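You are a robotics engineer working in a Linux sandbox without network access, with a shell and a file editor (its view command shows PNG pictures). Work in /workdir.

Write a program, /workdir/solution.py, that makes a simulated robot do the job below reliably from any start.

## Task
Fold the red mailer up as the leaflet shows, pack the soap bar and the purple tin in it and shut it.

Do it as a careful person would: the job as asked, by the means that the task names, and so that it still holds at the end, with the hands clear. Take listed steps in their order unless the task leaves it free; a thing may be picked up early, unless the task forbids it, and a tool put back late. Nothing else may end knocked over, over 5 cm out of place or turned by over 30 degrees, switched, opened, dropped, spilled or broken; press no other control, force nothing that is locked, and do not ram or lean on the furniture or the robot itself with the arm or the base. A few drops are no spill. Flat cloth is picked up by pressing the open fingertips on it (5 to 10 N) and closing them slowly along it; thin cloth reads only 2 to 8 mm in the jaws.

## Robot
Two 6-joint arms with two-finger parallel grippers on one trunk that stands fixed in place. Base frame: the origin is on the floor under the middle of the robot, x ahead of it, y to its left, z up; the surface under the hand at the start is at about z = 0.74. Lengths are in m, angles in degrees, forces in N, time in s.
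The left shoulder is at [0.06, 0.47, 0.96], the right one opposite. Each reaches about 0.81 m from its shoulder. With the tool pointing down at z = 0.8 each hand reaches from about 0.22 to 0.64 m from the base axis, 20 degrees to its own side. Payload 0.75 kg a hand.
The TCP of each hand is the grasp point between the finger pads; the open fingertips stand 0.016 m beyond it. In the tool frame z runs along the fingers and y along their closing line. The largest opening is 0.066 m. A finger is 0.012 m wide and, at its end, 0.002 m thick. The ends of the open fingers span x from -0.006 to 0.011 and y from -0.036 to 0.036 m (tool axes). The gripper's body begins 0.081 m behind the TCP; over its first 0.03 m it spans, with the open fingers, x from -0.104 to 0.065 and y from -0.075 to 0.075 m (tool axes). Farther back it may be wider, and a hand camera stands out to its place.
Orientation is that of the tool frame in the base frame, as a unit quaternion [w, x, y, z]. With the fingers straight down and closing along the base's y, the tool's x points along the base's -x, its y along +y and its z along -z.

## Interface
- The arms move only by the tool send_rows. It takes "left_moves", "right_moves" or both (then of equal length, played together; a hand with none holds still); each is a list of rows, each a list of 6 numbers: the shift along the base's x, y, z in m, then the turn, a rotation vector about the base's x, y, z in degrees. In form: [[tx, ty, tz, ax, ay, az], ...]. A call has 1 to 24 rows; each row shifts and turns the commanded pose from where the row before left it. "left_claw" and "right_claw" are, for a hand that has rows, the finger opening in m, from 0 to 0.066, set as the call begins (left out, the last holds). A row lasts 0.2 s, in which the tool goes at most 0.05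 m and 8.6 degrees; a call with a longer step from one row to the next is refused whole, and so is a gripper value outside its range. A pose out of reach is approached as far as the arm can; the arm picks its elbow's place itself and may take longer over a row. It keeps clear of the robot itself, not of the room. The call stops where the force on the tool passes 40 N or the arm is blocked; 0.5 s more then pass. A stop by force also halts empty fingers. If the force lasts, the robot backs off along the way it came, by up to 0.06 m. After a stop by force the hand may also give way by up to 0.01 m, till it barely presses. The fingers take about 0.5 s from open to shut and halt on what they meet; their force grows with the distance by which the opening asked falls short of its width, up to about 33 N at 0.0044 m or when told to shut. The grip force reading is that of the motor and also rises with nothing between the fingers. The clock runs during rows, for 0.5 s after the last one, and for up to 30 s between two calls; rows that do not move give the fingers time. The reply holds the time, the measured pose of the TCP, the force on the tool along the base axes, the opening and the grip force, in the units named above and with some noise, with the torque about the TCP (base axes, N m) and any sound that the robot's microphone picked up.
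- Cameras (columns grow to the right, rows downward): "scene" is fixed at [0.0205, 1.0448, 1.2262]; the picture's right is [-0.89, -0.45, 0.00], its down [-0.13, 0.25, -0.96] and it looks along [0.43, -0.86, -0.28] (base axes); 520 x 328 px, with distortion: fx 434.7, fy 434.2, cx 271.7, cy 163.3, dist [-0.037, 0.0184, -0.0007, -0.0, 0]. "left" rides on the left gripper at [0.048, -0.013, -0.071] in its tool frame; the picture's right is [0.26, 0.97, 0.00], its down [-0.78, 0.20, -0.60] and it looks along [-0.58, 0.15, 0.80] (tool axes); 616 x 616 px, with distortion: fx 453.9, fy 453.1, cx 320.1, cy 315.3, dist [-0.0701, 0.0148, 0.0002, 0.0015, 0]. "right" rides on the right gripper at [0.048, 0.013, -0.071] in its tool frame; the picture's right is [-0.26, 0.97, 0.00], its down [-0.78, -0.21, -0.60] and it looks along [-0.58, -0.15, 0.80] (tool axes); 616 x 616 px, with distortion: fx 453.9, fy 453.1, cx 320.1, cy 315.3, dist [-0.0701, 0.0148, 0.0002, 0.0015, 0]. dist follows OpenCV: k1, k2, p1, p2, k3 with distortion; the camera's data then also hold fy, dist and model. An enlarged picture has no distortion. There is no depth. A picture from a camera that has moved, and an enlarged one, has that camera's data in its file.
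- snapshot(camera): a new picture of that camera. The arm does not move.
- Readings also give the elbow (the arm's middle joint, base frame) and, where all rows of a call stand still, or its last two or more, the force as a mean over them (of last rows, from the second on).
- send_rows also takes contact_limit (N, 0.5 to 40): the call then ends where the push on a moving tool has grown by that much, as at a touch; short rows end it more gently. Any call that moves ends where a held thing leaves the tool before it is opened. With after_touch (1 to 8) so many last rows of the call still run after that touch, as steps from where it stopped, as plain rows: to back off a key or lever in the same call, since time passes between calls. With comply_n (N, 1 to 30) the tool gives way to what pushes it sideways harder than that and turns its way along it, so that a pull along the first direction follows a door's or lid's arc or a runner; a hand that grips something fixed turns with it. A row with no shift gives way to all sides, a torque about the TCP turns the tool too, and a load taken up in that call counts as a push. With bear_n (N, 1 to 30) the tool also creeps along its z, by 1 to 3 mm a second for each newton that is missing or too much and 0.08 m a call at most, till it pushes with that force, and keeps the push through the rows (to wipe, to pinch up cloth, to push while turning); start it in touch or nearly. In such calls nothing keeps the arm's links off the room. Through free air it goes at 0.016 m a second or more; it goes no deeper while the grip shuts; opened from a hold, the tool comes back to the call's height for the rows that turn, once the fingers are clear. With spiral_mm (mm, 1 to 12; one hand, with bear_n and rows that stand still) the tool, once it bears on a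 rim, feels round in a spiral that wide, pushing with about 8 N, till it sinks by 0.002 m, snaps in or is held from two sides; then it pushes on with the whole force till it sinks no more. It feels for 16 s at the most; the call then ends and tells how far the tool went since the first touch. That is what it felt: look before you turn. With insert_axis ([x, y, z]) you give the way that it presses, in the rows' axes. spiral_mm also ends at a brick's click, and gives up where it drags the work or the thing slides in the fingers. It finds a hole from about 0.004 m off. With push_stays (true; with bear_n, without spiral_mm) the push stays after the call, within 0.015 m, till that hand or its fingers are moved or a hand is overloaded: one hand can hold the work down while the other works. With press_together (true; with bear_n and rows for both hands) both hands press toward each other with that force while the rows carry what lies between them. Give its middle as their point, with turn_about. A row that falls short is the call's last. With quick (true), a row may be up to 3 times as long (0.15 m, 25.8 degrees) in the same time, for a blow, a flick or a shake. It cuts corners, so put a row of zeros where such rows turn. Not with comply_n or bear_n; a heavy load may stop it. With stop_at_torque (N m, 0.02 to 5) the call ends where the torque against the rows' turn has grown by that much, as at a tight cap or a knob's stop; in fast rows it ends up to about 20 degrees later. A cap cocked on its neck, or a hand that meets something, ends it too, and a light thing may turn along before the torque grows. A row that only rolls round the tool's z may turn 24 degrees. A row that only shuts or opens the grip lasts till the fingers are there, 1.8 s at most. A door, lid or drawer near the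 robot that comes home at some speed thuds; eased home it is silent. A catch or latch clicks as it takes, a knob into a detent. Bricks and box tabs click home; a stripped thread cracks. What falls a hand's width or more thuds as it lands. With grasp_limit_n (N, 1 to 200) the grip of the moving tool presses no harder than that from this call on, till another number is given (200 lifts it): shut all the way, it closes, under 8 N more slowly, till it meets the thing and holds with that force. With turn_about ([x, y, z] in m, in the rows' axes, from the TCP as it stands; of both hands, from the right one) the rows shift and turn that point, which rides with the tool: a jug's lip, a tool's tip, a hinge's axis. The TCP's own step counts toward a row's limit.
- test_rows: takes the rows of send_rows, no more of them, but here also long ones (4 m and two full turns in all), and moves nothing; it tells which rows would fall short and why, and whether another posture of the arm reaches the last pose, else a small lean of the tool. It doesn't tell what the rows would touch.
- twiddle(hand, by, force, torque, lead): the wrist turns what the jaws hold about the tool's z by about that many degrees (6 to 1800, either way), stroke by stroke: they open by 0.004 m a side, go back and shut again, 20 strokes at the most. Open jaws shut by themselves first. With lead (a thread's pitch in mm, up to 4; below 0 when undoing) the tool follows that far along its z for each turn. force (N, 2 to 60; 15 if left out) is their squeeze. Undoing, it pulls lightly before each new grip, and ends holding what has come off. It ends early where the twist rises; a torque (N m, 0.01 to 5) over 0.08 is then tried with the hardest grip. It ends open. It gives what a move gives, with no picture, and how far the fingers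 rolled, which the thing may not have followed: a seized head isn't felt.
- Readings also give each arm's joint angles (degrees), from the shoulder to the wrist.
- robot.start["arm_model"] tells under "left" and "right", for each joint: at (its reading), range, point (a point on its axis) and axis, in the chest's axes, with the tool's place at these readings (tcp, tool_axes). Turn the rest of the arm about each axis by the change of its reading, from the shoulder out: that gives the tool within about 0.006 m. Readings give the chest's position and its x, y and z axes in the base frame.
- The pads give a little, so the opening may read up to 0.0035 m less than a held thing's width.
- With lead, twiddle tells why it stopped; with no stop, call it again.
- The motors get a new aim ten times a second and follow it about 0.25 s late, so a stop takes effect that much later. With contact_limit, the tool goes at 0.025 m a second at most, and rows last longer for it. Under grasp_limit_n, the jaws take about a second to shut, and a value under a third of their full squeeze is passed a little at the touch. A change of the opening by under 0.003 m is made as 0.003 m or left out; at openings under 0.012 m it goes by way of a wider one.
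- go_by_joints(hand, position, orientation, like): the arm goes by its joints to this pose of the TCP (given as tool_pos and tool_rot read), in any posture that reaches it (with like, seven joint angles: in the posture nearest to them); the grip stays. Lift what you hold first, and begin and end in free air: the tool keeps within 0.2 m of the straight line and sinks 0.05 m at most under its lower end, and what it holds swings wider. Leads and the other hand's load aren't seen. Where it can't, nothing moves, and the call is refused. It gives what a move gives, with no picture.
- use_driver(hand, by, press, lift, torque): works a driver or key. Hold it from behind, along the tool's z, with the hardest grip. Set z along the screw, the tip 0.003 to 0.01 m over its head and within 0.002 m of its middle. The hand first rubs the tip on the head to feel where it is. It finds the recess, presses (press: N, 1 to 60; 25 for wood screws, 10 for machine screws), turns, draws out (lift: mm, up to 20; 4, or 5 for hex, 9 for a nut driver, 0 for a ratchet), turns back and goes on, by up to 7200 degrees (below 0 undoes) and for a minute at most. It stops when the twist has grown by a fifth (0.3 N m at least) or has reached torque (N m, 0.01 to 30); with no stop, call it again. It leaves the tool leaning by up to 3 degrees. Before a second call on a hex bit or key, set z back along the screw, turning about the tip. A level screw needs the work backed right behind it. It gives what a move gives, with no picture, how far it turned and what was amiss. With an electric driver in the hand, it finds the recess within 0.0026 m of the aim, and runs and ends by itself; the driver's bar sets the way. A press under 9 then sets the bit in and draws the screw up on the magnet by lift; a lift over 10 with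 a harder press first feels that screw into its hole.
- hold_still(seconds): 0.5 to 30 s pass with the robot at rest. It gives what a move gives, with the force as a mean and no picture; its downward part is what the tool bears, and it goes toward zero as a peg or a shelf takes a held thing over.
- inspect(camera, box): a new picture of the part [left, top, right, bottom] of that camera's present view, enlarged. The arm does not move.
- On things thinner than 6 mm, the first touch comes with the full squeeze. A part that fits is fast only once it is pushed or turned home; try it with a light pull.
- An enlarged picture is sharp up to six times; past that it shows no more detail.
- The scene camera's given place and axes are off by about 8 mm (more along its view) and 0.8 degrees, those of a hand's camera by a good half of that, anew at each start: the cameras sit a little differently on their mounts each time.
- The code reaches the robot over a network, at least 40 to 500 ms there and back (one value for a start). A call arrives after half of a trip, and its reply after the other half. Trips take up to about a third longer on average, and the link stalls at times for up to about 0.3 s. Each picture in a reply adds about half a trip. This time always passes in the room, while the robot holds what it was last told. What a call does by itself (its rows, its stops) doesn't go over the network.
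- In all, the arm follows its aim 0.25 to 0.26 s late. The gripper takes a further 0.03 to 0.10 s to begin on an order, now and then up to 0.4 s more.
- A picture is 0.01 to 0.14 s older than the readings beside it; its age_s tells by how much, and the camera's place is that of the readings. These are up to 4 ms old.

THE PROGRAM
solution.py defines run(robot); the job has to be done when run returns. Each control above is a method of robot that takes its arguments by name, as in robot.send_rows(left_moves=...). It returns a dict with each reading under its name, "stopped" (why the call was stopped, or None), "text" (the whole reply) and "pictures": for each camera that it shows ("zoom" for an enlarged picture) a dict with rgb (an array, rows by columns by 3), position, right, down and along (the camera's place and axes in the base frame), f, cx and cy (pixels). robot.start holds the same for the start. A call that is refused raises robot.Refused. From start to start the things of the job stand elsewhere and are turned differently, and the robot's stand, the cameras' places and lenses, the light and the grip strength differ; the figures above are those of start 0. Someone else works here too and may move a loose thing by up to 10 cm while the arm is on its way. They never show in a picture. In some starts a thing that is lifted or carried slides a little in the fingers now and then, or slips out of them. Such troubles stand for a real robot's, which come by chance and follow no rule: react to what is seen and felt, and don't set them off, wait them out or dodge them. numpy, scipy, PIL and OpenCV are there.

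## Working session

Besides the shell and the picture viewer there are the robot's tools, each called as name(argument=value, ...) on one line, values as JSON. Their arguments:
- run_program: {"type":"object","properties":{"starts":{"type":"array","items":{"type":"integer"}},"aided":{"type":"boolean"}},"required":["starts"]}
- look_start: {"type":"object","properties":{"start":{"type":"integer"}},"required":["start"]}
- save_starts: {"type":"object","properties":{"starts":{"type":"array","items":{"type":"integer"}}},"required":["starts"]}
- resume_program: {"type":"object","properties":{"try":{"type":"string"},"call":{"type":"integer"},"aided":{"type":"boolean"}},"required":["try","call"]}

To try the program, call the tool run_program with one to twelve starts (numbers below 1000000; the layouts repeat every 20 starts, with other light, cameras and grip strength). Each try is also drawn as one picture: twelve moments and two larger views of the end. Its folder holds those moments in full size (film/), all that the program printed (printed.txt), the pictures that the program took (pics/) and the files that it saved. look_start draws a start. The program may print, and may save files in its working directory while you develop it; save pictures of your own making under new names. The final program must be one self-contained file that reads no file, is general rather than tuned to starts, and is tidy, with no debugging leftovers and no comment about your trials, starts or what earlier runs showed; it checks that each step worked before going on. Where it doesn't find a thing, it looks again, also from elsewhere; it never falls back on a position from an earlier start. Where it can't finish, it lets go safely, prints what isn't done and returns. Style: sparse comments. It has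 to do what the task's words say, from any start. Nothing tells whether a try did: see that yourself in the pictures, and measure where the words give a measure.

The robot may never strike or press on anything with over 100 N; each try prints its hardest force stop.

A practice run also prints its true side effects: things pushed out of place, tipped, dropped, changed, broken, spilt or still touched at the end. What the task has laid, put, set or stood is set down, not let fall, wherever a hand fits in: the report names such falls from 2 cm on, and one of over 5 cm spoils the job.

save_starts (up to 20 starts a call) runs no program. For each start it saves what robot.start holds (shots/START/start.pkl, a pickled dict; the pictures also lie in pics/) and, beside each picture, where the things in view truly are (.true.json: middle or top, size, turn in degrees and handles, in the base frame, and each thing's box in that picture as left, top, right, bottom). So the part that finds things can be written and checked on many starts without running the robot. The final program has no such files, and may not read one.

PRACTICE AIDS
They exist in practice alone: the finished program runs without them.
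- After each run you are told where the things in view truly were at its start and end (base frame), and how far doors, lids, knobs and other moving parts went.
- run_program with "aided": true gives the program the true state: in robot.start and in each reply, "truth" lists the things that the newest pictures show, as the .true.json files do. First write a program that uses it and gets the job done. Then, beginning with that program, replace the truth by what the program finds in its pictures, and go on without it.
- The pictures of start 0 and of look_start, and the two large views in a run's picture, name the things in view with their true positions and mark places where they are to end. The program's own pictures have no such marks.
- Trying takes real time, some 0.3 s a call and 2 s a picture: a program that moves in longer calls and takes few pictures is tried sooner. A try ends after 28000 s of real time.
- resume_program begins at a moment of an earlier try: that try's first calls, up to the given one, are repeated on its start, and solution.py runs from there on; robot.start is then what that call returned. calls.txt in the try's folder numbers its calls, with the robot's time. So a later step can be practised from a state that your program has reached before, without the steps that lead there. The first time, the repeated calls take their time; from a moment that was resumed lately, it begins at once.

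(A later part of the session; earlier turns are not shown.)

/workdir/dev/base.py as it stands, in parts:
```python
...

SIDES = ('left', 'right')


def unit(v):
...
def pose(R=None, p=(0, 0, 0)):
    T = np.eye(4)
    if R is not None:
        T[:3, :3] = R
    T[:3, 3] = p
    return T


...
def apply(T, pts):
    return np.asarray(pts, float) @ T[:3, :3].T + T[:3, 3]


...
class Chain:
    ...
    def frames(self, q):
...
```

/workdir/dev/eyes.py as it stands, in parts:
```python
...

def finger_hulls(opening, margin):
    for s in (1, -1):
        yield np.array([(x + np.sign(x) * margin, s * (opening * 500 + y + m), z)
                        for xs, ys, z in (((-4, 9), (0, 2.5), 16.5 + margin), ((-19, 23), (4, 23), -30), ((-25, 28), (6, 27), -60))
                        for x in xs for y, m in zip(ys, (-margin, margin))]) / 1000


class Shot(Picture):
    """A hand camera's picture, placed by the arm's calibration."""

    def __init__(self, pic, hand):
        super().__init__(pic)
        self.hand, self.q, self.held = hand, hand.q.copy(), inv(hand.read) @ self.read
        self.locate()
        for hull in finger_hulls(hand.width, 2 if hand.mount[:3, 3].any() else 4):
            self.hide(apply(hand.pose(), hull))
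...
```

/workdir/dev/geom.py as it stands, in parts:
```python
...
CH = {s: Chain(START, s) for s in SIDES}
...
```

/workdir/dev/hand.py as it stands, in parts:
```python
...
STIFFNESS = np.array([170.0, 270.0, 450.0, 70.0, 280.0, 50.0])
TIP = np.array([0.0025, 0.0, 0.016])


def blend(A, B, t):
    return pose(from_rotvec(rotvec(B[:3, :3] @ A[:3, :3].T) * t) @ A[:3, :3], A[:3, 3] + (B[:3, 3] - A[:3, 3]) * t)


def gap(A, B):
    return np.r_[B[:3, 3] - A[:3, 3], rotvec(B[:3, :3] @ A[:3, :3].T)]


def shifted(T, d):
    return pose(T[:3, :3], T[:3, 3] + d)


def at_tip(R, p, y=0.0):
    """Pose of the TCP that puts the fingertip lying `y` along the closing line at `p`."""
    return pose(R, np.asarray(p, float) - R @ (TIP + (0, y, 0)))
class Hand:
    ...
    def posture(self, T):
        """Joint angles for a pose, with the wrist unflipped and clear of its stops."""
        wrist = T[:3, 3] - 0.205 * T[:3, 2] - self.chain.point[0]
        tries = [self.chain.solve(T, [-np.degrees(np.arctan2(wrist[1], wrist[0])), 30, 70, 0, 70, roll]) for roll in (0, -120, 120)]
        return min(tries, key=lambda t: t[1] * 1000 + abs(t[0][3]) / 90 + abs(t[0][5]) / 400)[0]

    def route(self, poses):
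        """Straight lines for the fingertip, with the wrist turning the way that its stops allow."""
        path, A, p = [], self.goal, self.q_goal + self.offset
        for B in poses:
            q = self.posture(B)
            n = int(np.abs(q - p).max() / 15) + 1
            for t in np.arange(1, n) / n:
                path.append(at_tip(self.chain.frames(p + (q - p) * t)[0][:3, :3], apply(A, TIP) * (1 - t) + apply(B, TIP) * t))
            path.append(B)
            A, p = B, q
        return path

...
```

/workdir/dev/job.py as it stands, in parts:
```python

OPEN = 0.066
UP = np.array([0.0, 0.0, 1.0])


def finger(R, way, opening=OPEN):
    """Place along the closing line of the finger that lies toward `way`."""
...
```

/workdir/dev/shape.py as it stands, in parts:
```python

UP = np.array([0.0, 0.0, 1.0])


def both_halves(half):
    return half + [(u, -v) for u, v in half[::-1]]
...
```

```bash
cd /workdir && cat dev/dbg.py dev/rec.py dev/mk.sh dev/res.sh dev/dry.py dev/geom.py dev/v0.py dev/v6.py dev/l2.sh
```

```text
import pickle, os
np.set_printoptions(suppress=True, linewidth=200, precision=1)
LOGF = open('log.txt', 'w')
def log(*a):
    print('%d:' % REC.n, *a, file=LOGF, flush=True)
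TRUE = {'front wall': 'front', 'back wall': 'back', 'lid': 'lid', 'tuck flap': 'tuck'}
SHORT = {'front': 'F', 'back': 'B', 'lid': 'lid', 'tuck': 'tuck'}
for s_, c_ in (('left ', 'l'), ('right ', 'r')):
    for a_, b_, d_ in (('front ear', 'front ear', 'Fe'), ('back ear', 'back ear', 'Be'), ('outer wall', 'outer', 'O'), ('wall top', 'top', 'T'), ('inner wall', 'inner', 'I'), ('lid wing', 'wing', 'W')):
        TRUE[s_ + a_] = s_ + b_; SHORT[s_ + b_] = c_ + d_
def truth(reply):
    T = {t['name']: t for t in reply['truth']}
    ang = {TRUE[n[11:]]: t['now'] for n, t in T.items() if n[11:] in TRUE}
    if 'red mailer' not in T: return None, ang, None, T
    m = T['red mailer']
    P, Q = [(0, 0)], [m['centre'][:2]]
    for n, p in (('front wall', (-54, 0)), ('back wall', (54, 0)), ('left outer wall', (0, 88.3)), ('right outer wall', (0, -88.3))):
        if 'red mailer ' + n in T: P.append(p); Q.append(T['red mailer ' + n]['pivot'][:2])
    P, Q = np.array(P) / 1000, np.array(Q); p, q = P - P.mean(0), Q - Q.mean(0)
    yaw = m['yaw'] + 90
    if len(P) > 3: yaw = yaw + np.clip(wrap(np.degrees(np.arctan2((p[:, 0] * q[:, 1] - p[:, 1] * q[:, 0]).sum(), (p * q).sum())) - yaw), -.45, .45)
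    c = Q.mean(0) - rot((0, 0, 1), yaw)[:2, :2] @ P.mean(0)
    return flat_pose(c[0], c[1], yaw, 0.74), ang, m, T
def sv(a, n=1):
    return '(' + ' '.join('%.*f' % (n, x) for x in a) + ')'
def show(job, tag, hands=None):
    s = str(tag); arms = job.arms; B = job.box.place
    for h in hands or [h for h in arms.hands if h.tip()[2] < 0.9]:
        p = apply(inv(B), h.tip()); g = apply(inv(B), apply(h.goal, TIP))
        s += ' | %s %s e%s F%s w%.1f' % (h.side[0], sv(p * 1000, 0), sv((p - g) * 1000, 0), sv(h.force, 0), h.width * 1000)
    r = arms.reply
    extra = [l for l in r['text'].split('\n') if not any(l.startswith(k) for k in ('time', 'left_', 'right_', 'chest', 'left joints', 'right joints', 'stops so far'))]
    log(s, extra or '', r['stopped'] or '')
def state(job, cams=('scene',), take=False):
    A = {}; B = m = None
    for c in cams:
        b, ang, mm, T = truth(job.robot.snapshot(camera=c)); A.update(ang)
        if b is not None and B is None: B, m = b, mm
    s = ''
    if B is not None:
        d = inv(job.box.place) @ B
        s = 'box %s %.1f moved %s %.1f tilt %d' % (sv(m['centre'], 3), yaw_of(B), sv(d[:2, 3] * 1000, 0), yaw_of(d), m['tilt'])
        if take: job.box.place = B
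    job.seen = dict(getattr(job, 'seen', {}), **A)
    if take: job.box.angle.update(job.seen)
    log('     ', s, ' '.join('%s=%.0f' % (v, A[k]) for k, v in SHORT.items() if k in A and abs(A[k]) > 1.5), '?' + ','.join(v for k, v in SHORT.items() if k not in A))
    return B, A
def zoom(job, p=(0, 0, 50), r=0.17):
    p = job.box.at(*p)
    v = View(job.robot.start['pictures']['scene'])
    c = v.project(np.array(p)); d = r * v.K[0, 0] / np.linalg.norm(v.T[:3, 3] - p)
    box = [max(0, c[0] - d), max(0, c[1] - d * .7), min(519, c[0] + d), min(327, c[1] + d * .7)]
    return job.robot.inspect(camera='scene', box=[int(x) for x in box])
DRY = False
def note(job, tag, pic=False, **expect):
    """dev: log the state; in a dry run, check clearances with the expected angles"""
    if DRY: return job.arms.check(tag, expect, pic)
    show(job, tag); state(job)
    if pic: zoom(job)
def near(job, tag, hand, y=0.0, pic=False, **expect):
    if DRY: return job.arms.check(tag, expect, pic)
    B = job.box.place; p = apply(inv(B), hand.tip(y)); g = apply(inv(B), apply(hand.goal, TIP + (0, y, 0)))
    b, A, m, T = truth(job.robot.snapshot(camera='scene')); d = inv(B) @ b if b is not None else np.eye(4)
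    r = job.arms.reply
    extra = [l for l in r['text'].split('\n') if not any(l.startswith(k) for k in ('time', 'left_', 'right_', 'chest', 'left joints', 'right joints', 'stops so far'))]
    log(tag, hand.side[0], sv(p * 1000), 'goal', sv(g * 1000, 0), 'F', sv(B[:3, :3].T @ hand.force, 0), 'w%.0f' % (hand.width * 1000), 'box', sv(d[:2, 3] * 1000, 0), '%.1f' % yaw_of(d), 'tilt %d' % m['tilt'] if m and m['tilt'] > 1 else '', ' '.join('%s=%.0f' % (v, A[k]) for k, v in SHORT.items() if k in A and abs(A[k]) > 1.5), extra or '', r['stopped'] or '')
    if pic: zoom(job)

def stages(job, todo):
    """dev: run the stages, saving a checkpoint after each; on a resume go on from the checkpoint"""
    first = 0
    if not DRY and REC.saved:
        first, hands, box, more = REC.saved
        for h, d in zip(job.arms.hands, hands): h.__dict__.update(d)
        job.box.__dict__.update(box); job.__dict__.update(more); job.arms.reply = dict(text='', stopped=None)
    for i, f in enumerate(todo):
        if i < first: continue
        f()
        if not DRY:
            more = {k: v for k, v in job.__dict__.items() if k not in ('robot', 'arms', 'left', 'right', 'box', 'eyes')}
            pickle.dump((i + 1, [{k: v for k, v in h.__dict__.items() if k != 'chain'} for h in job.arms.hands], job.box.__dict__, more), open('ck%d.pkl' % REC.n, 'wb'))
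            log('==== checkpoint after stage', i)


class Recorder:
    def __init__(self, robot):
        import shutil
        self.robot, self.Refused, self.n, self.upto = robot, robot.Refused, 0, 0
        self.start, self.saved = robot.start, None
        if 'arm_model' not in robot.start or robot.start['time'] > 0.5:
            folder, upto = open('/workdir/dev/resume.txt').read().split()
            self.upto = int(upto); self.tape = open('/workdir/runs/%s/tape.pkl' % folder, 'rb')
            self.start = pickle.load(self.tape)
            path = '/workdir/runs/%s/ck%s.pkl' % (folder, upto)
            if os.path.exists(path): self.saved = pickle.load(open(path, 'rb')); self.n = self.upto
        self.out = open('tape.pkl', 'wb'); pickle.dump(self.start, self.out)
    def __getattr__(self, name):
        def call(**k):
            if name == 'test_rows': return self.robot.test_rows(**k)
            self.n += 1
            if self.n <= self.upto:
                was, r = pickle.load(self.tape)
                assert was == name, (self.n, was, name)
                if self.n == self.upto: log('---- resumed at', self.n)
            else:
                r = dict(getattr(self.robot, name)(**k))
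            pickle.dump((name, r), self.out); self.out.flush()
            return r
        return call
_run = run
def run(robot):
    global REC
    REC = Recorder(robot)
    _run(REC)
#!/bin/bash
cd /workdir; cat dev/base.py dev/cam.py dev/hand.py dev/box.py dev/dbg.py "$@" dev/rec.py > solution.py; python3 -m py_compile solution.py
#!/bin/bash
# res.sh RUN CALL: build and set the resume point
cd /workdir; echo "$(basename runs/$1_*) $2" > dev/resume.txt; dev/mk.sh dev/job.py dev/x1.py; cat dev/resume.txt
# dry run: python3 dev/dry.py files... ; checks reach and clearances between notes
import sys, os, types
exec(open('/workdir/dev/geom.py').read())
os.chdir('/tmp')
for f in ['dev/box.py', 'dev/dbg.py'] + [a for a in sys.argv[1:] if a.endswith('.py')]: exec(open('/workdir/' + f).read())
ONLY = [a for a in sys.argv[1:] if not a.endswith('.py') and not a.isdigit()]; FROM = max([int(a) for a in sys.argv[1:] if a.isdigit()] + [0]); STAGE = 0
DRY = True; Job.press = lambda *a, **k: None; Hand.catch_up = lambda *a, **k: None; IMG = []
LONG = {v: k for k, v in SHORT.items()}
def log(*a): pass
def state(*a, **k): pass
def zoom(*a, **k): pass
def show(*a, **k): pass
def stages(job, todo):
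    global STAGE
    for STAGE, f in enumerate(todo): f()
class Arms:
    _c = 0
    @property
    def clicks(self):
        Arms._c += 1; return Arms._c
    def __init__(self, robot):
        self.robot = robot
        self.left, self.right = (Hand(robot.start, s) for s in SIDES); self.hands = (self.left, self.right); self.trace = []; self.was = {}; self.reply = {}
    def move(self, paths, speed=0.15, grip=None, push=None, rest=0, free=False, **k):
        paths = {h: [h.goal] + (p if isinstance(p, list) else [p]) for h, p in paths.items()}
        for h, w in (grip or {}).items(): h.opening = h.width = w
        marks = {h: np.cumsum([0] + [max(np.linalg.norm(gap(a, b)[:3]) / .015, np.degrees(np.linalg.norm(gap(a, b)[3:])) / 6, 1e-6) for a, b in zip(p, p[1:])]) for h, p in paths.items()}
        n = int(np.ceil(max([m[-1] for m in marks.values()] + [1])))
        for t in np.arange(1, n + 1) / n:
            for h, p in paths.items():
                s = np.interp(t * marks[h][-1], marks[h], np.arange(len(p))); i = min(int(s), len(p) - 2)
                h.goal = blend(p[i], p[i + 1], s - i)
                q, h.short = h.chain.solve(h.goal, h.q_goal + h.offset); h.dq = np.abs(q - h.offset - h.q_goal).max(); h.q = h.q_goal = q - h.offset
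            self.trace.append({h.side: (h.goal, h.opening, h.q + h.offset, getattr(h, 'short', 0), getattr(h, 'dq', 0), h in paths) for h in self.hands})
        return True
    def settle(self, *a, **k): pass
    def wait(self, *a, **k): pass
    def take(self, *a): pass
    def check(self, tag, expect, pic):
        box = JOB.box; now = {SHORT[k]: v for k, v in box.angle.items()}; now.update(self.was); end = dict(now, **expect)
        tr, self.trace = self.trace, []; self.was.update(expect)
        for k, v in expect.items(): box.angle[LONG[k]] = v
        if not tr or STAGE < FROM or (ONLY and not any(str(tag).startswith(o) for o in ONLY)): return
        worst = {}; FING = {}
        def low(k, c):
            if k not in worst or c[0] < worst[k][0]: worst[k] = c
        for i, st in enumerate(tr):
            t = (i + 1) / len(tr); a = {k: now[k] + (end[k] - now[k]) * t for k in now}; bp = box_parts(box.place, a); P = {}
            for s, (T, w, q, miss, dq, moved) in st.items():
                P[s] = hand_parts(T, w, s, q)[0]; c = s[0]
                fing = {k: v for k, v in P[s].items() if k[:2] in ('f+', 'f-')}
                low(c + ' body', clear({k: v for k, v in P[s].items() if k not in fing}, bp, far=.03) + ('%.1f' % t,))
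                for y in bp:
                    if y == 'floor' or (y[1:] == 'O' and a[y] == 0) or y[1:] in ('t1', 't2'): continue
                    d = clear(fing, {y: bp[y]}, far=.006)
                    if d[1]: FING[c] = dict(FING.get(c, {}), **{y: min(d[0], FING.get(c, {}).get(y, 1))})
                z, k = min((v[:, 2].min() - .74, k) for k, v in P[s].items() if k[:2] not in ('f+', 'f-')); low(c + ' table', (min(z, .03), k, '', '%.1f' % t))
                low(c + ' plat', clear(P[s], {'p': boxpts((-.2, .165), (-.38, .38), (.6, .85))}, far=.03) + ('%.1f' % t,))
                if miss > .001: low(c + ' MISS', (-miss, '', '', '%.1f' % t))
                if abs(q[4]) < 15: low(c + ' q5', (abs(q[4]) / 1000, '', '', '%.1f' % t))
                if dq > 15: low(c + ' dq', (-dq / 1000, '', '', '%.1f' % t))
                m = np.minimum(q - CH[s].range[:, 0], CH[s].range[:, 1] - q); m[2] -= 15
                if m.min() < 6: low(c + ' lim', (m.min() / 1000, 'q%d' % (m.argmin() + 1), '', '%.1f' % t))
            low('hands', clear(P['left'], P['right'], far=.03) + ('%.1f' % t,))
        print('%-10s' % str(tag), *['%s[%s]' % (c, ' '.join('%s%+.0f' % (y, d * 1000) for y, d in v.items())) for c, v in FING.items()], '; '.join('%s %.0f %s-%s@%s' % (k, c[0] * 1000, c[1], c[2], c[3]) for k, c in worst.items() if c[0] < .0299), '| q', *[np.round(st[s][2]).astype(int).tolist() for s in SIDES if st[s][5]])
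        if pic: IMG.extend(scene(box.place, end, {s: st[s][:2] for s in SIDES}, str(tag), size=(400, 300), span=.55, views=VIEWS))
VIEWS = ((-.7, -.5, .45), (0, -1, .02), (-1, 0, .02), (0, 0, 1))
robot = types.SimpleNamespace(start=START, hold_still=lambda **k: None)
run(robot)
if IMG: save(IMG, len(VIEWS))
# offline geometry: hands, arms, box; clearance and drawing
import sys, pickle, numpy as np, cv2
from scipy.spatial import ConvexHull
exec(open('/workdir/dev/base.py').read()); exec(open('/workdir/dev/cam.py').read()); exec(open('/workdir/dev/hand.py').read())
np.set_printoptions(suppress=True, linewidth=200, precision=1)
START = pickle.load(open('/workdir/shots/1/start.pkl', 'rb'))
CH = {s: Chain(START, s) for s in SIDES}
def boxpts(x, y, z): return np.array([(a, b, c) for a in x for b in y for c in z], float)
def cyl(p, q, r, n=8):
    p, q = np.array(p, float), np.array(q, float); d = unit(q - p); a = unit(np.cross(d, [0.3, 0.5, 0.8])); b = np.cross(d, a)
    ring = np.array([np.cos(t) * a + np.sin(t) * b for t in np.arange(n) * 2 * np.pi / n]) * r
    return np.vstack([p + ring, q + ring])
def gripper(w):
    h = w * 500
    P = {}
    for s in (1, -1):
        P['f%+d' % s] = np.vstack([boxpts((-4, 9), (s * h, s * (h + 2.5)), (16.5,)), boxpts((-19, 23), (s * (h + 4), s * (h + 23)), (-30,)), boxpts((-25, 28), (s * (h + 6), s * (h + 27)), (-52, -72))])
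    P['rail'] = boxpts((-37, 33), (-75, 75), (-72, -100))
    P['motor'] = cyl((0, 0, -97), (0, 0, -175), 33)
    P['block'] = np.vstack([boxpts((-60, -110), (-22, 22), (-90, -137)), boxpts((-30,), (-15, 15), (-100, -120))])
    P['cam'] = boxpts((33, 65), (-28, 28), (-68, -95))
    return {k: v / 1000 for k, v in P.items()}
def hand_parts(T, w, side=None, q=None):
    P = {k: apply(T, v) for k, v in gripper(w).items()}
    if side:
        q, miss = CH[side].solve(T, q if q is not None else seed(side, T))
        _, pts, ax = CH[side].frames(q)
        P['wrist'] = cyl(pts[4] - ax[4] * .035, pts[4] + ax[4] * .035, .035)
        P['fore'] = cyl(pts[3] - (pts[4] - pts[3]) * 1.3, pts[4], .033)
        P['upper'] = cyl(pts[1], pts[2], .035)
        return P, q, miss
    return P
def seed(side, T):
    c = CH[side]; w = T[:3, 3] - .205 * T[:3, 2]
    best = None
    for q6 in (-90, 0, 90):
        q = np.array([-np.degrees(np.arctan2(w[1] - c.point[0][1], w[0] - c.point[0][0])), 30, 70, 0, 70, q6])
        q, m = c.solve(T, q)
        sc = m * 1000 + abs(q[3]) / 90 + abs(q[5]) / 400
        if best is None or sc < best[0]: best = (sc, q)
    return best[1]
HALF = dict(
 floor=[(-54, -88.3), (54, -88.3), (54, 88.3), (-54, 88.3)],
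 F=[(-108.5, -84.8), (-54, -84.8), (-54, 84.8), (-108.5, 84.8)], B=[(54, -84.8), (109, -84.8), (109, 84.8), (54, 84.8)],
 lid=[(109, -76.9), (213.5, -76.9), (213.5, 76.9), (109, 76.9)],
 tuck=[(213.5, -71.5), (241, -71.5), (251, -69), (258, -62), (261, -52), (261, 52), (258, 62), (251, 69), (241, 71.5), (213.5, 71.5)],
 Fe=[(-106.8, 84.8), (-105, 110), (-91, 135), (-60, 135), (-56, 131), (-56, 84.8)], Be=[(106.8, 84.8), (105, 110), (91, 135), (60, 135), (56, 131), (56, 84.8)],
 O=[(-54.3, 88.3), (-54.3, 143.4), (54.3, 143.4), (54.3, 88.3)], T=[(-50.5, 143.4), (-50.3, 150), (50.3, 150), (50.5, 143.4)],
 I=[(-50.3, 150), (-48, 202.5), (48, 202.5), (50.3, 150)], t1=[(19, 202.5), (21, 205.5), (36, 205.5), (38, 202.5)], t2=[(-19, 202.5), (-21, 205.5), (-36, 205.5), (-38, 202.5)],
 W=[(111, 76.9), (114, 88), (122, 100), (137, 112), (154, 122), (190, 122), (205, 76.9)])
def panel_frames(a):
    g = lambda k: a.get(k, 0)
    def H(p, ax, d): return about(np.array([p[0], p[1], 1.5]) / 1000, ax, d)
    T = {'floor': np.eye(4), 'F': H((-54, 0), (0, 1, 0), g('F')), 'B': H((54, 0), (0, -1, 0), g('B'))}
    T['lid'] = T['B'] @ H((109, 0), (0, -1, 0), g('lid')); T['tuck'] = T['lid'] @ H((213.5, 0), (0, -1, 0), g('tuck'))
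    for c, s in (('l', 1), ('r', -1)):
        for k, par, v in (('Fe', 'F', 84.8), ('Be', 'B', 84.8), ('O', 'floor', 88.3), ('T', c + 'O', 143.4), ('I', c + 'T', 150), ('W', 'lid', 76.9)):
            T[c + k] = T[par] @ H((0, s * v), (s, 0, 0), g(c + k))
        T[c + 't1'] = T[c + 't2'] = T[c + 'I']
    return T
def box_parts(B, a):
    P = {}
    for k, T in panel_frames(a).items():
        o = np.array(HALF[k] if k in HALF else HALF[k[1:]], float)
        if k not in HALF and k[0] == 'r': o = o * (1, -1)
        P[k] = apply(B @ T, np.vstack([np.c_[o, np.full(len(o), z)] for z in (0, 3)]) / 1000)
    return P
def cdist(A, B, it=40):
    """distance of two convex hulls (Frank-Wolfe on the difference); negative: rough depth"""
    d = A.mean(0) - B.mean(0)
    from scipy.optimize import nnls
    D = (A[:, None] - B[None]).reshape(-1, 3)
    try: eq = ConvexHull(D).equations
    except Exception: eq = ConvexHull(D, qhull_options='QJ').equations
    m = eq[:, 3].max()
    if m <= 0: return m
    x, _ = nnls(np.vstack([D.T, np.ones(len(D)) * 10]), [0, 0, 0, 10])
    return np.linalg.norm(D.T @ x)
def clear(P, Q, skip=lambda a, b: False, far=.04):
    best = (far, '', '')
    for a, A in P.items():
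        for b, Bq in Q.items():
            if skip(a, b): continue
            lo = np.maximum(A.min(0) - Bq.max(0), Bq.min(0) - A.max(0)).max()
            if lo > max(best[0], 0): continue
            d = cdist(A, Bq)
            if d < best[0]: best = (d, a, b)
    return best
def draw(groups, eye, at, size=(600, 450), f=None, label=''):
    eye, at = np.array(eye, float), np.array(at, float); z = unit(at - eye); x = unit(np.cross(z, (0, 0, 1)) if abs(z[2]) < .999 else np.array([0, -1., 0])); y = np.cross(z, x)
    f = f or size[0] * np.linalg.norm(at - eye) / .55
    img = np.full((size[1], size[0], 3), (200, 170, 140), np.uint8); Z = np.zeros((size[1], size[0]))
    gx, gy = np.meshgrid(np.arange(size[0]), np.arange(size[1]))
    for parts, col in groups:
        for V in parts.values():
            h = ConvexHull(V); C = (V - eye) @ np.array([x, y, z]).T; px = C[:, :2] / C[:, 2:] * f + np.array(size) / 2
            for s, e in zip(h.simplices, h.equations):
                if e[:3] @ eye + e[3] < 0 or C[s, 2].min() < .02: continue
                lo = np.clip(px[s].min(0).astype(int), 0, size); hi = np.clip(px[s].max(0).astype(int) + 2, 0, size)
                if (hi <= lo).any(): continue
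                m = np.zeros((hi[1] - lo[1], hi[0] - lo[0]), np.uint8); cv2.fillConvexPoly(m, np.round((px[s] - lo) * 16).astype(np.int32), 1, shift=4)
                n = np.array([x, y, z]) @ e[:3]; d = n @ C[s[0]]
                sl = (slice(lo[1], hi[1]), slice(lo[0], hi[0]))
                iz = np.clip((n[0] * (gx[sl] - size[0] / 2) / f + n[1] * (gy[sl] - size[1] / 2) / f + n[2]) / d, 1 / C[s, 2].max(), 1 / C[s, 2].min())
                k = (m > 0) & (iz > Z[sl]); Z[sl][k] = iz[k]
                img[sl][k] = np.array(col) * (.55 + .45 * e[:3] @ unit([-.3, -.5, .8]))
    cv2.putText(img, label, (5, 18), 0, .5, (0, 0, 0), 1)
    return img
def scene(B, a, hands, label='', views=((-.6, -.5, .45), (0, -1, .02)), at=None, size=(600, 450), span=.55):
    G = [(box_parts(B, a), (70, 80, 240))]
    for s, (T, w) in hands.items(): G.append((hand_parts(T, w, s)[0], (90, 160, 90) if s == 'left' else (170, 110, 90)))
    at = apply(B, (0, 0, .07)) if at is None else at
    return [draw(G, at + B[:3, :3] @ unit(v) * 1.5, at, size, size[0] * 1.5 / span, label) for v in views]
def save(imgs, n=2, path='/workdir/pics/a.png'):
    imgs = list(imgs) + [imgs[0] * 0] * (-len(imgs) % n)
    cv2.imwrite(path, np.vstack([np.hstack(imgs[i:i + n]) for i in range(0, len(imgs), n)]))
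def report(B, a, hands):
    P = {s: hand_parts(T, w, s) for s, (T, w) in hands.items()}; bp = box_parts(B, a); out = ''
    fm = lambda c: '%.0f %s-%s' % (c[0] * 1000, c[1], c[2])
    for s, (p, q, miss) in P.items():
        out += '%s q%s miss%.0f table %.0f box %s | ' % (s[0], np.round(q).astype(int), miss * 1000, min(v[:, 2].min() for k, v in p.items() if k[0:2] not in ('f+', 'f-')) * 1000 - 740, fm(clear(p, bp)))
    if len(P) == 2: out += 'hands ' + fm(clear(P['left'][0], P['right'][0]))
    return out
import sys, pickle, time, glob
sys.path.insert(0,'/workdir/dev'); from mont import mont
for f in 'base cam hand box shape eyes table'.split(): exec(open('/workdir/dev/%s.py' % f).read())
class _R: n=0
REC=_R()
import os; _d=os.getcwd(); os.chdir('/tmp'); exec(open('/workdir/dev/dbg.py').read()); os.chdir(_d)
def frames_of(box): return np.array([box.frame(n) for n in PANELS])
def overlay(pic, frames, reach=3, z=1):
    im = cv2.resize(np.ascontiguousarray(pic.rgb[..., ::-1]), None, fx=z, fy=z, interpolation=cv2.INTER_CUBIC)
    ids, px, way = pic.rims(frames)
    if len(ids):
        off, ok = pic.edges(px, way, reach)
        for p, w, o, k in zip(px, way, off, ok):
            cv2.circle(im, tuple(np.round(((p + .5) * z - .5) * 16).astype(int)), 16, (0, 255, 0) if k else (255, 0, 255), -1, shift=4)
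    return im
def fingers(width, margin):
    h = width * 500
    for s in (1, -1):
        yield np.array([(x + np.sign(x) * margin, s * (h + y + m), z) for xs, ys, z in (((-4, 9), (0, 2.5), 16.5 + margin), ((-19, 23), (4, 23), -30), ((-25, 28), (6, 27), -60)) for x in xs for y, m in zip(ys, (-margin, margin))]) / 1000

def load(st, keep=None):
    start, out = pickle.load(open(glob.glob('runs/05*_start%d/views.pkl'%st)[0],'rb'))
    H={s:Hand(start,s) for s in SIDES}; shots=[]
    for i,r in enumerate(out[:-1]):
        if keep and i//2 not in keep: continue
        h=H[r['side']]; h.q,h.read=r['q'],r['read']; shots.append(Shot(r['pic'],h))
    box=Mailer(flat_pose(.37,0,0,.74)); search(box,shots[:2]+[Picture(out[-1]['pic'])],.2,180)
    good=calibrate(box,shots,list(H.values()))
    T={t['name']:t for r in out for t in r['truth']}
    return box,shots,good,H,T
exec(open('/workdir/dev/v0.py').read())
ims=[]
for st in (0,2,7,8,18,29):
    box,shots,T=pickle.load(open('/tmp/shots%d.pkl'%st,'rb'))
    for h in {s.hand for s in shots}: learn_tint(box,shots,h)
    t=time.time(); tb=Table(box,shots); way=tb.way_to_work(box); need=tb.needed(box,way)
    print(st,sv(tb.work[:2,3],3),'%.1fs'%(time.time()-t), 'edge', sv(read_map(tb.inland,apply(tb.work,PRESSED))*1000,0))
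    pickle.dump((box,tb),open('/tmp/table%d.pkl'%st,'wb'))
    im=np.zeros(need.shape+(3,),np.uint8); im[tb.inland>0]=(200,170,140); im[need]=im[need]//2+np.array([0,60,0],np.uint8); im[tb.room<0]=(30,30,30)
    im=cv2.resize(im.transpose(1,0,2).copy(),None,fx=3,fy=3,interpolation=cv2.INTER_NEAREST)
    def poly(P,c): cv2.polylines(im,[cv2.convexHull((cells(P)[:,::-1]*3+1).astype(np.int32))],True,c,1)
    for B,c in ((box.place,(0,0,255)),(tb.work,(255,255,255))):
        for k in SHAPE.corners: poly(apply(B,k),c)
    for (n,P),s in zip(tb.items.items(),(1,-1)):
        poly(apply(P,block(ITEM)),(255,0,255))
        if (need&item_patch(P,0.004)).any(): poly(apply(tb.resting_places(need,s)[0],block(ITEM)),(0,255,255))
    ims.append(im)
mont(ims,'pics/a.png',2,780)
#!/bin/bash
# compact log without the finished walls
W=400 /workdir/dev/lg.sh "$@" | sed -E 's/ [FB]=(8[89]|90)//g; s/ [lr][FB]e=(89|9[0-4])//g; s/ [lr]O=(89|90)//g; s/ [lr]T=8[01]//g; s/ [lr]I=(9[89]|100)//g' | cut -c1-${W:-170}
```

```bash
cd /workdir && python3 - <<'EOF'
import re
def sub(path, old, new, n=1):
    s = open(path).read()
    assert s.count(old) >= 1, (path, old)
    open(path, 'w').write(s.replace(old, new) if n == 0 else s.replace(old, new, n))

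# hand: body, ease
sub('dev/hand.py', "TIP = np.array([0.0025, 0.0, 0.016])\n", """TIP = np.array([0.0025, 0.0, 0.016])
OPEN = 0.066
# The gripper's rail, bracket, camera and wrist, as spans in mm along the tool's axes.
BODY = [((-37, 33), (-75, 75), (-100, -72)), ((-110, -30), (-22, 22), (-137, -90)),
        ((33, 65), (-28, 28), (-95, -68)), ((-33, 33), (-33, 33), (-240, -100))]


def lattice(spans, step):
    return np.stack(np.meshgrid(*[np.linspace(a, b, int((b - a) / step) + 2) for a, b in spans]), -1).reshape(-1, 3) / 1000


def finger_hulls(opening, margin):
    for s in (1, -1):
        yield np.array([(x + np.sign(x) * margin, s * (opening * 500 + y + m), z)
                        for xs, ys, z in (((-4, 9), (0, 2.5), 16.5 + margin), ((-19, 23), (4, 23), -30), ((-25, 28), (6, 27), -60))
                        for x in xs for y, m in zip(ys, (-margin, margin))]) / 1000
""")
sub('dev/hand.py', "    def route(self, poses):", '''    def ease(self, T):
        """Degrees that the arm keeps from its stops, from full stretch and from a straight wrist."""
        if np.linalg.norm(T[:3, 3] - 0.205 * T[:3, 2] - self.chain.point[0]) > 0.62:
            return -90.0
        q, (low, high) = self.posture(T), self.chain.range.T
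        if np.abs(gap(self.chain.frames(q)[0], T)).max() > 0.001:
            return -90.0
        return min((q - low).min(), (high - q).min(), q[2] - low[2] - 15, abs(q[4]) - 10)

    def parts(self):
        return [apply(self.pose(), part) for part in list(finger_hulls(self.width, 4)) + [lattice(spans, 999) for spans in BODY]]

    def route(self, poses):''')
s = open('dev/eyes.py').read()
a, b = s.index('def finger_hulls'), s.index('class Shot')
open('dev/eyes.py', 'w').write(s[:a] + s[b:])
sub('dev/job.py', "OPEN = 0.066\nUP = np.array([0.0, 0.0, 1.0])\n\n\n", "")
sub('dev/base.py', "SIDES = ('left', 'right')\n", "SIDES = ('left', 'right')\nUP = np.array([0.0, 0.0, 1.0])\n")
sub('dev/shape.py', "UP = np.array([0.0, 0.0, 1.0])\n\n\n", "")
EOF
python3 - <<'EOF'
exec(open('/workdir/dev/geom.py').read())
print(CH['left'].range, CH['left'].point[0])
EOF
ls runs | tail -5; du -sh runs; df -h /workdir | tail -1
```

```text
[[-175.  175.]
 [-104.   70.]
 [   2.  178.]
 [-175.  175.]
 [-105.  126.]
 [-175.  175.]] [0.1 0.5 0.9]
050_start18
050_start2
050_start29
050_start7
050_start8
2.2G	runs
/dev/vda        252G  4.7G   77G   6% /
```

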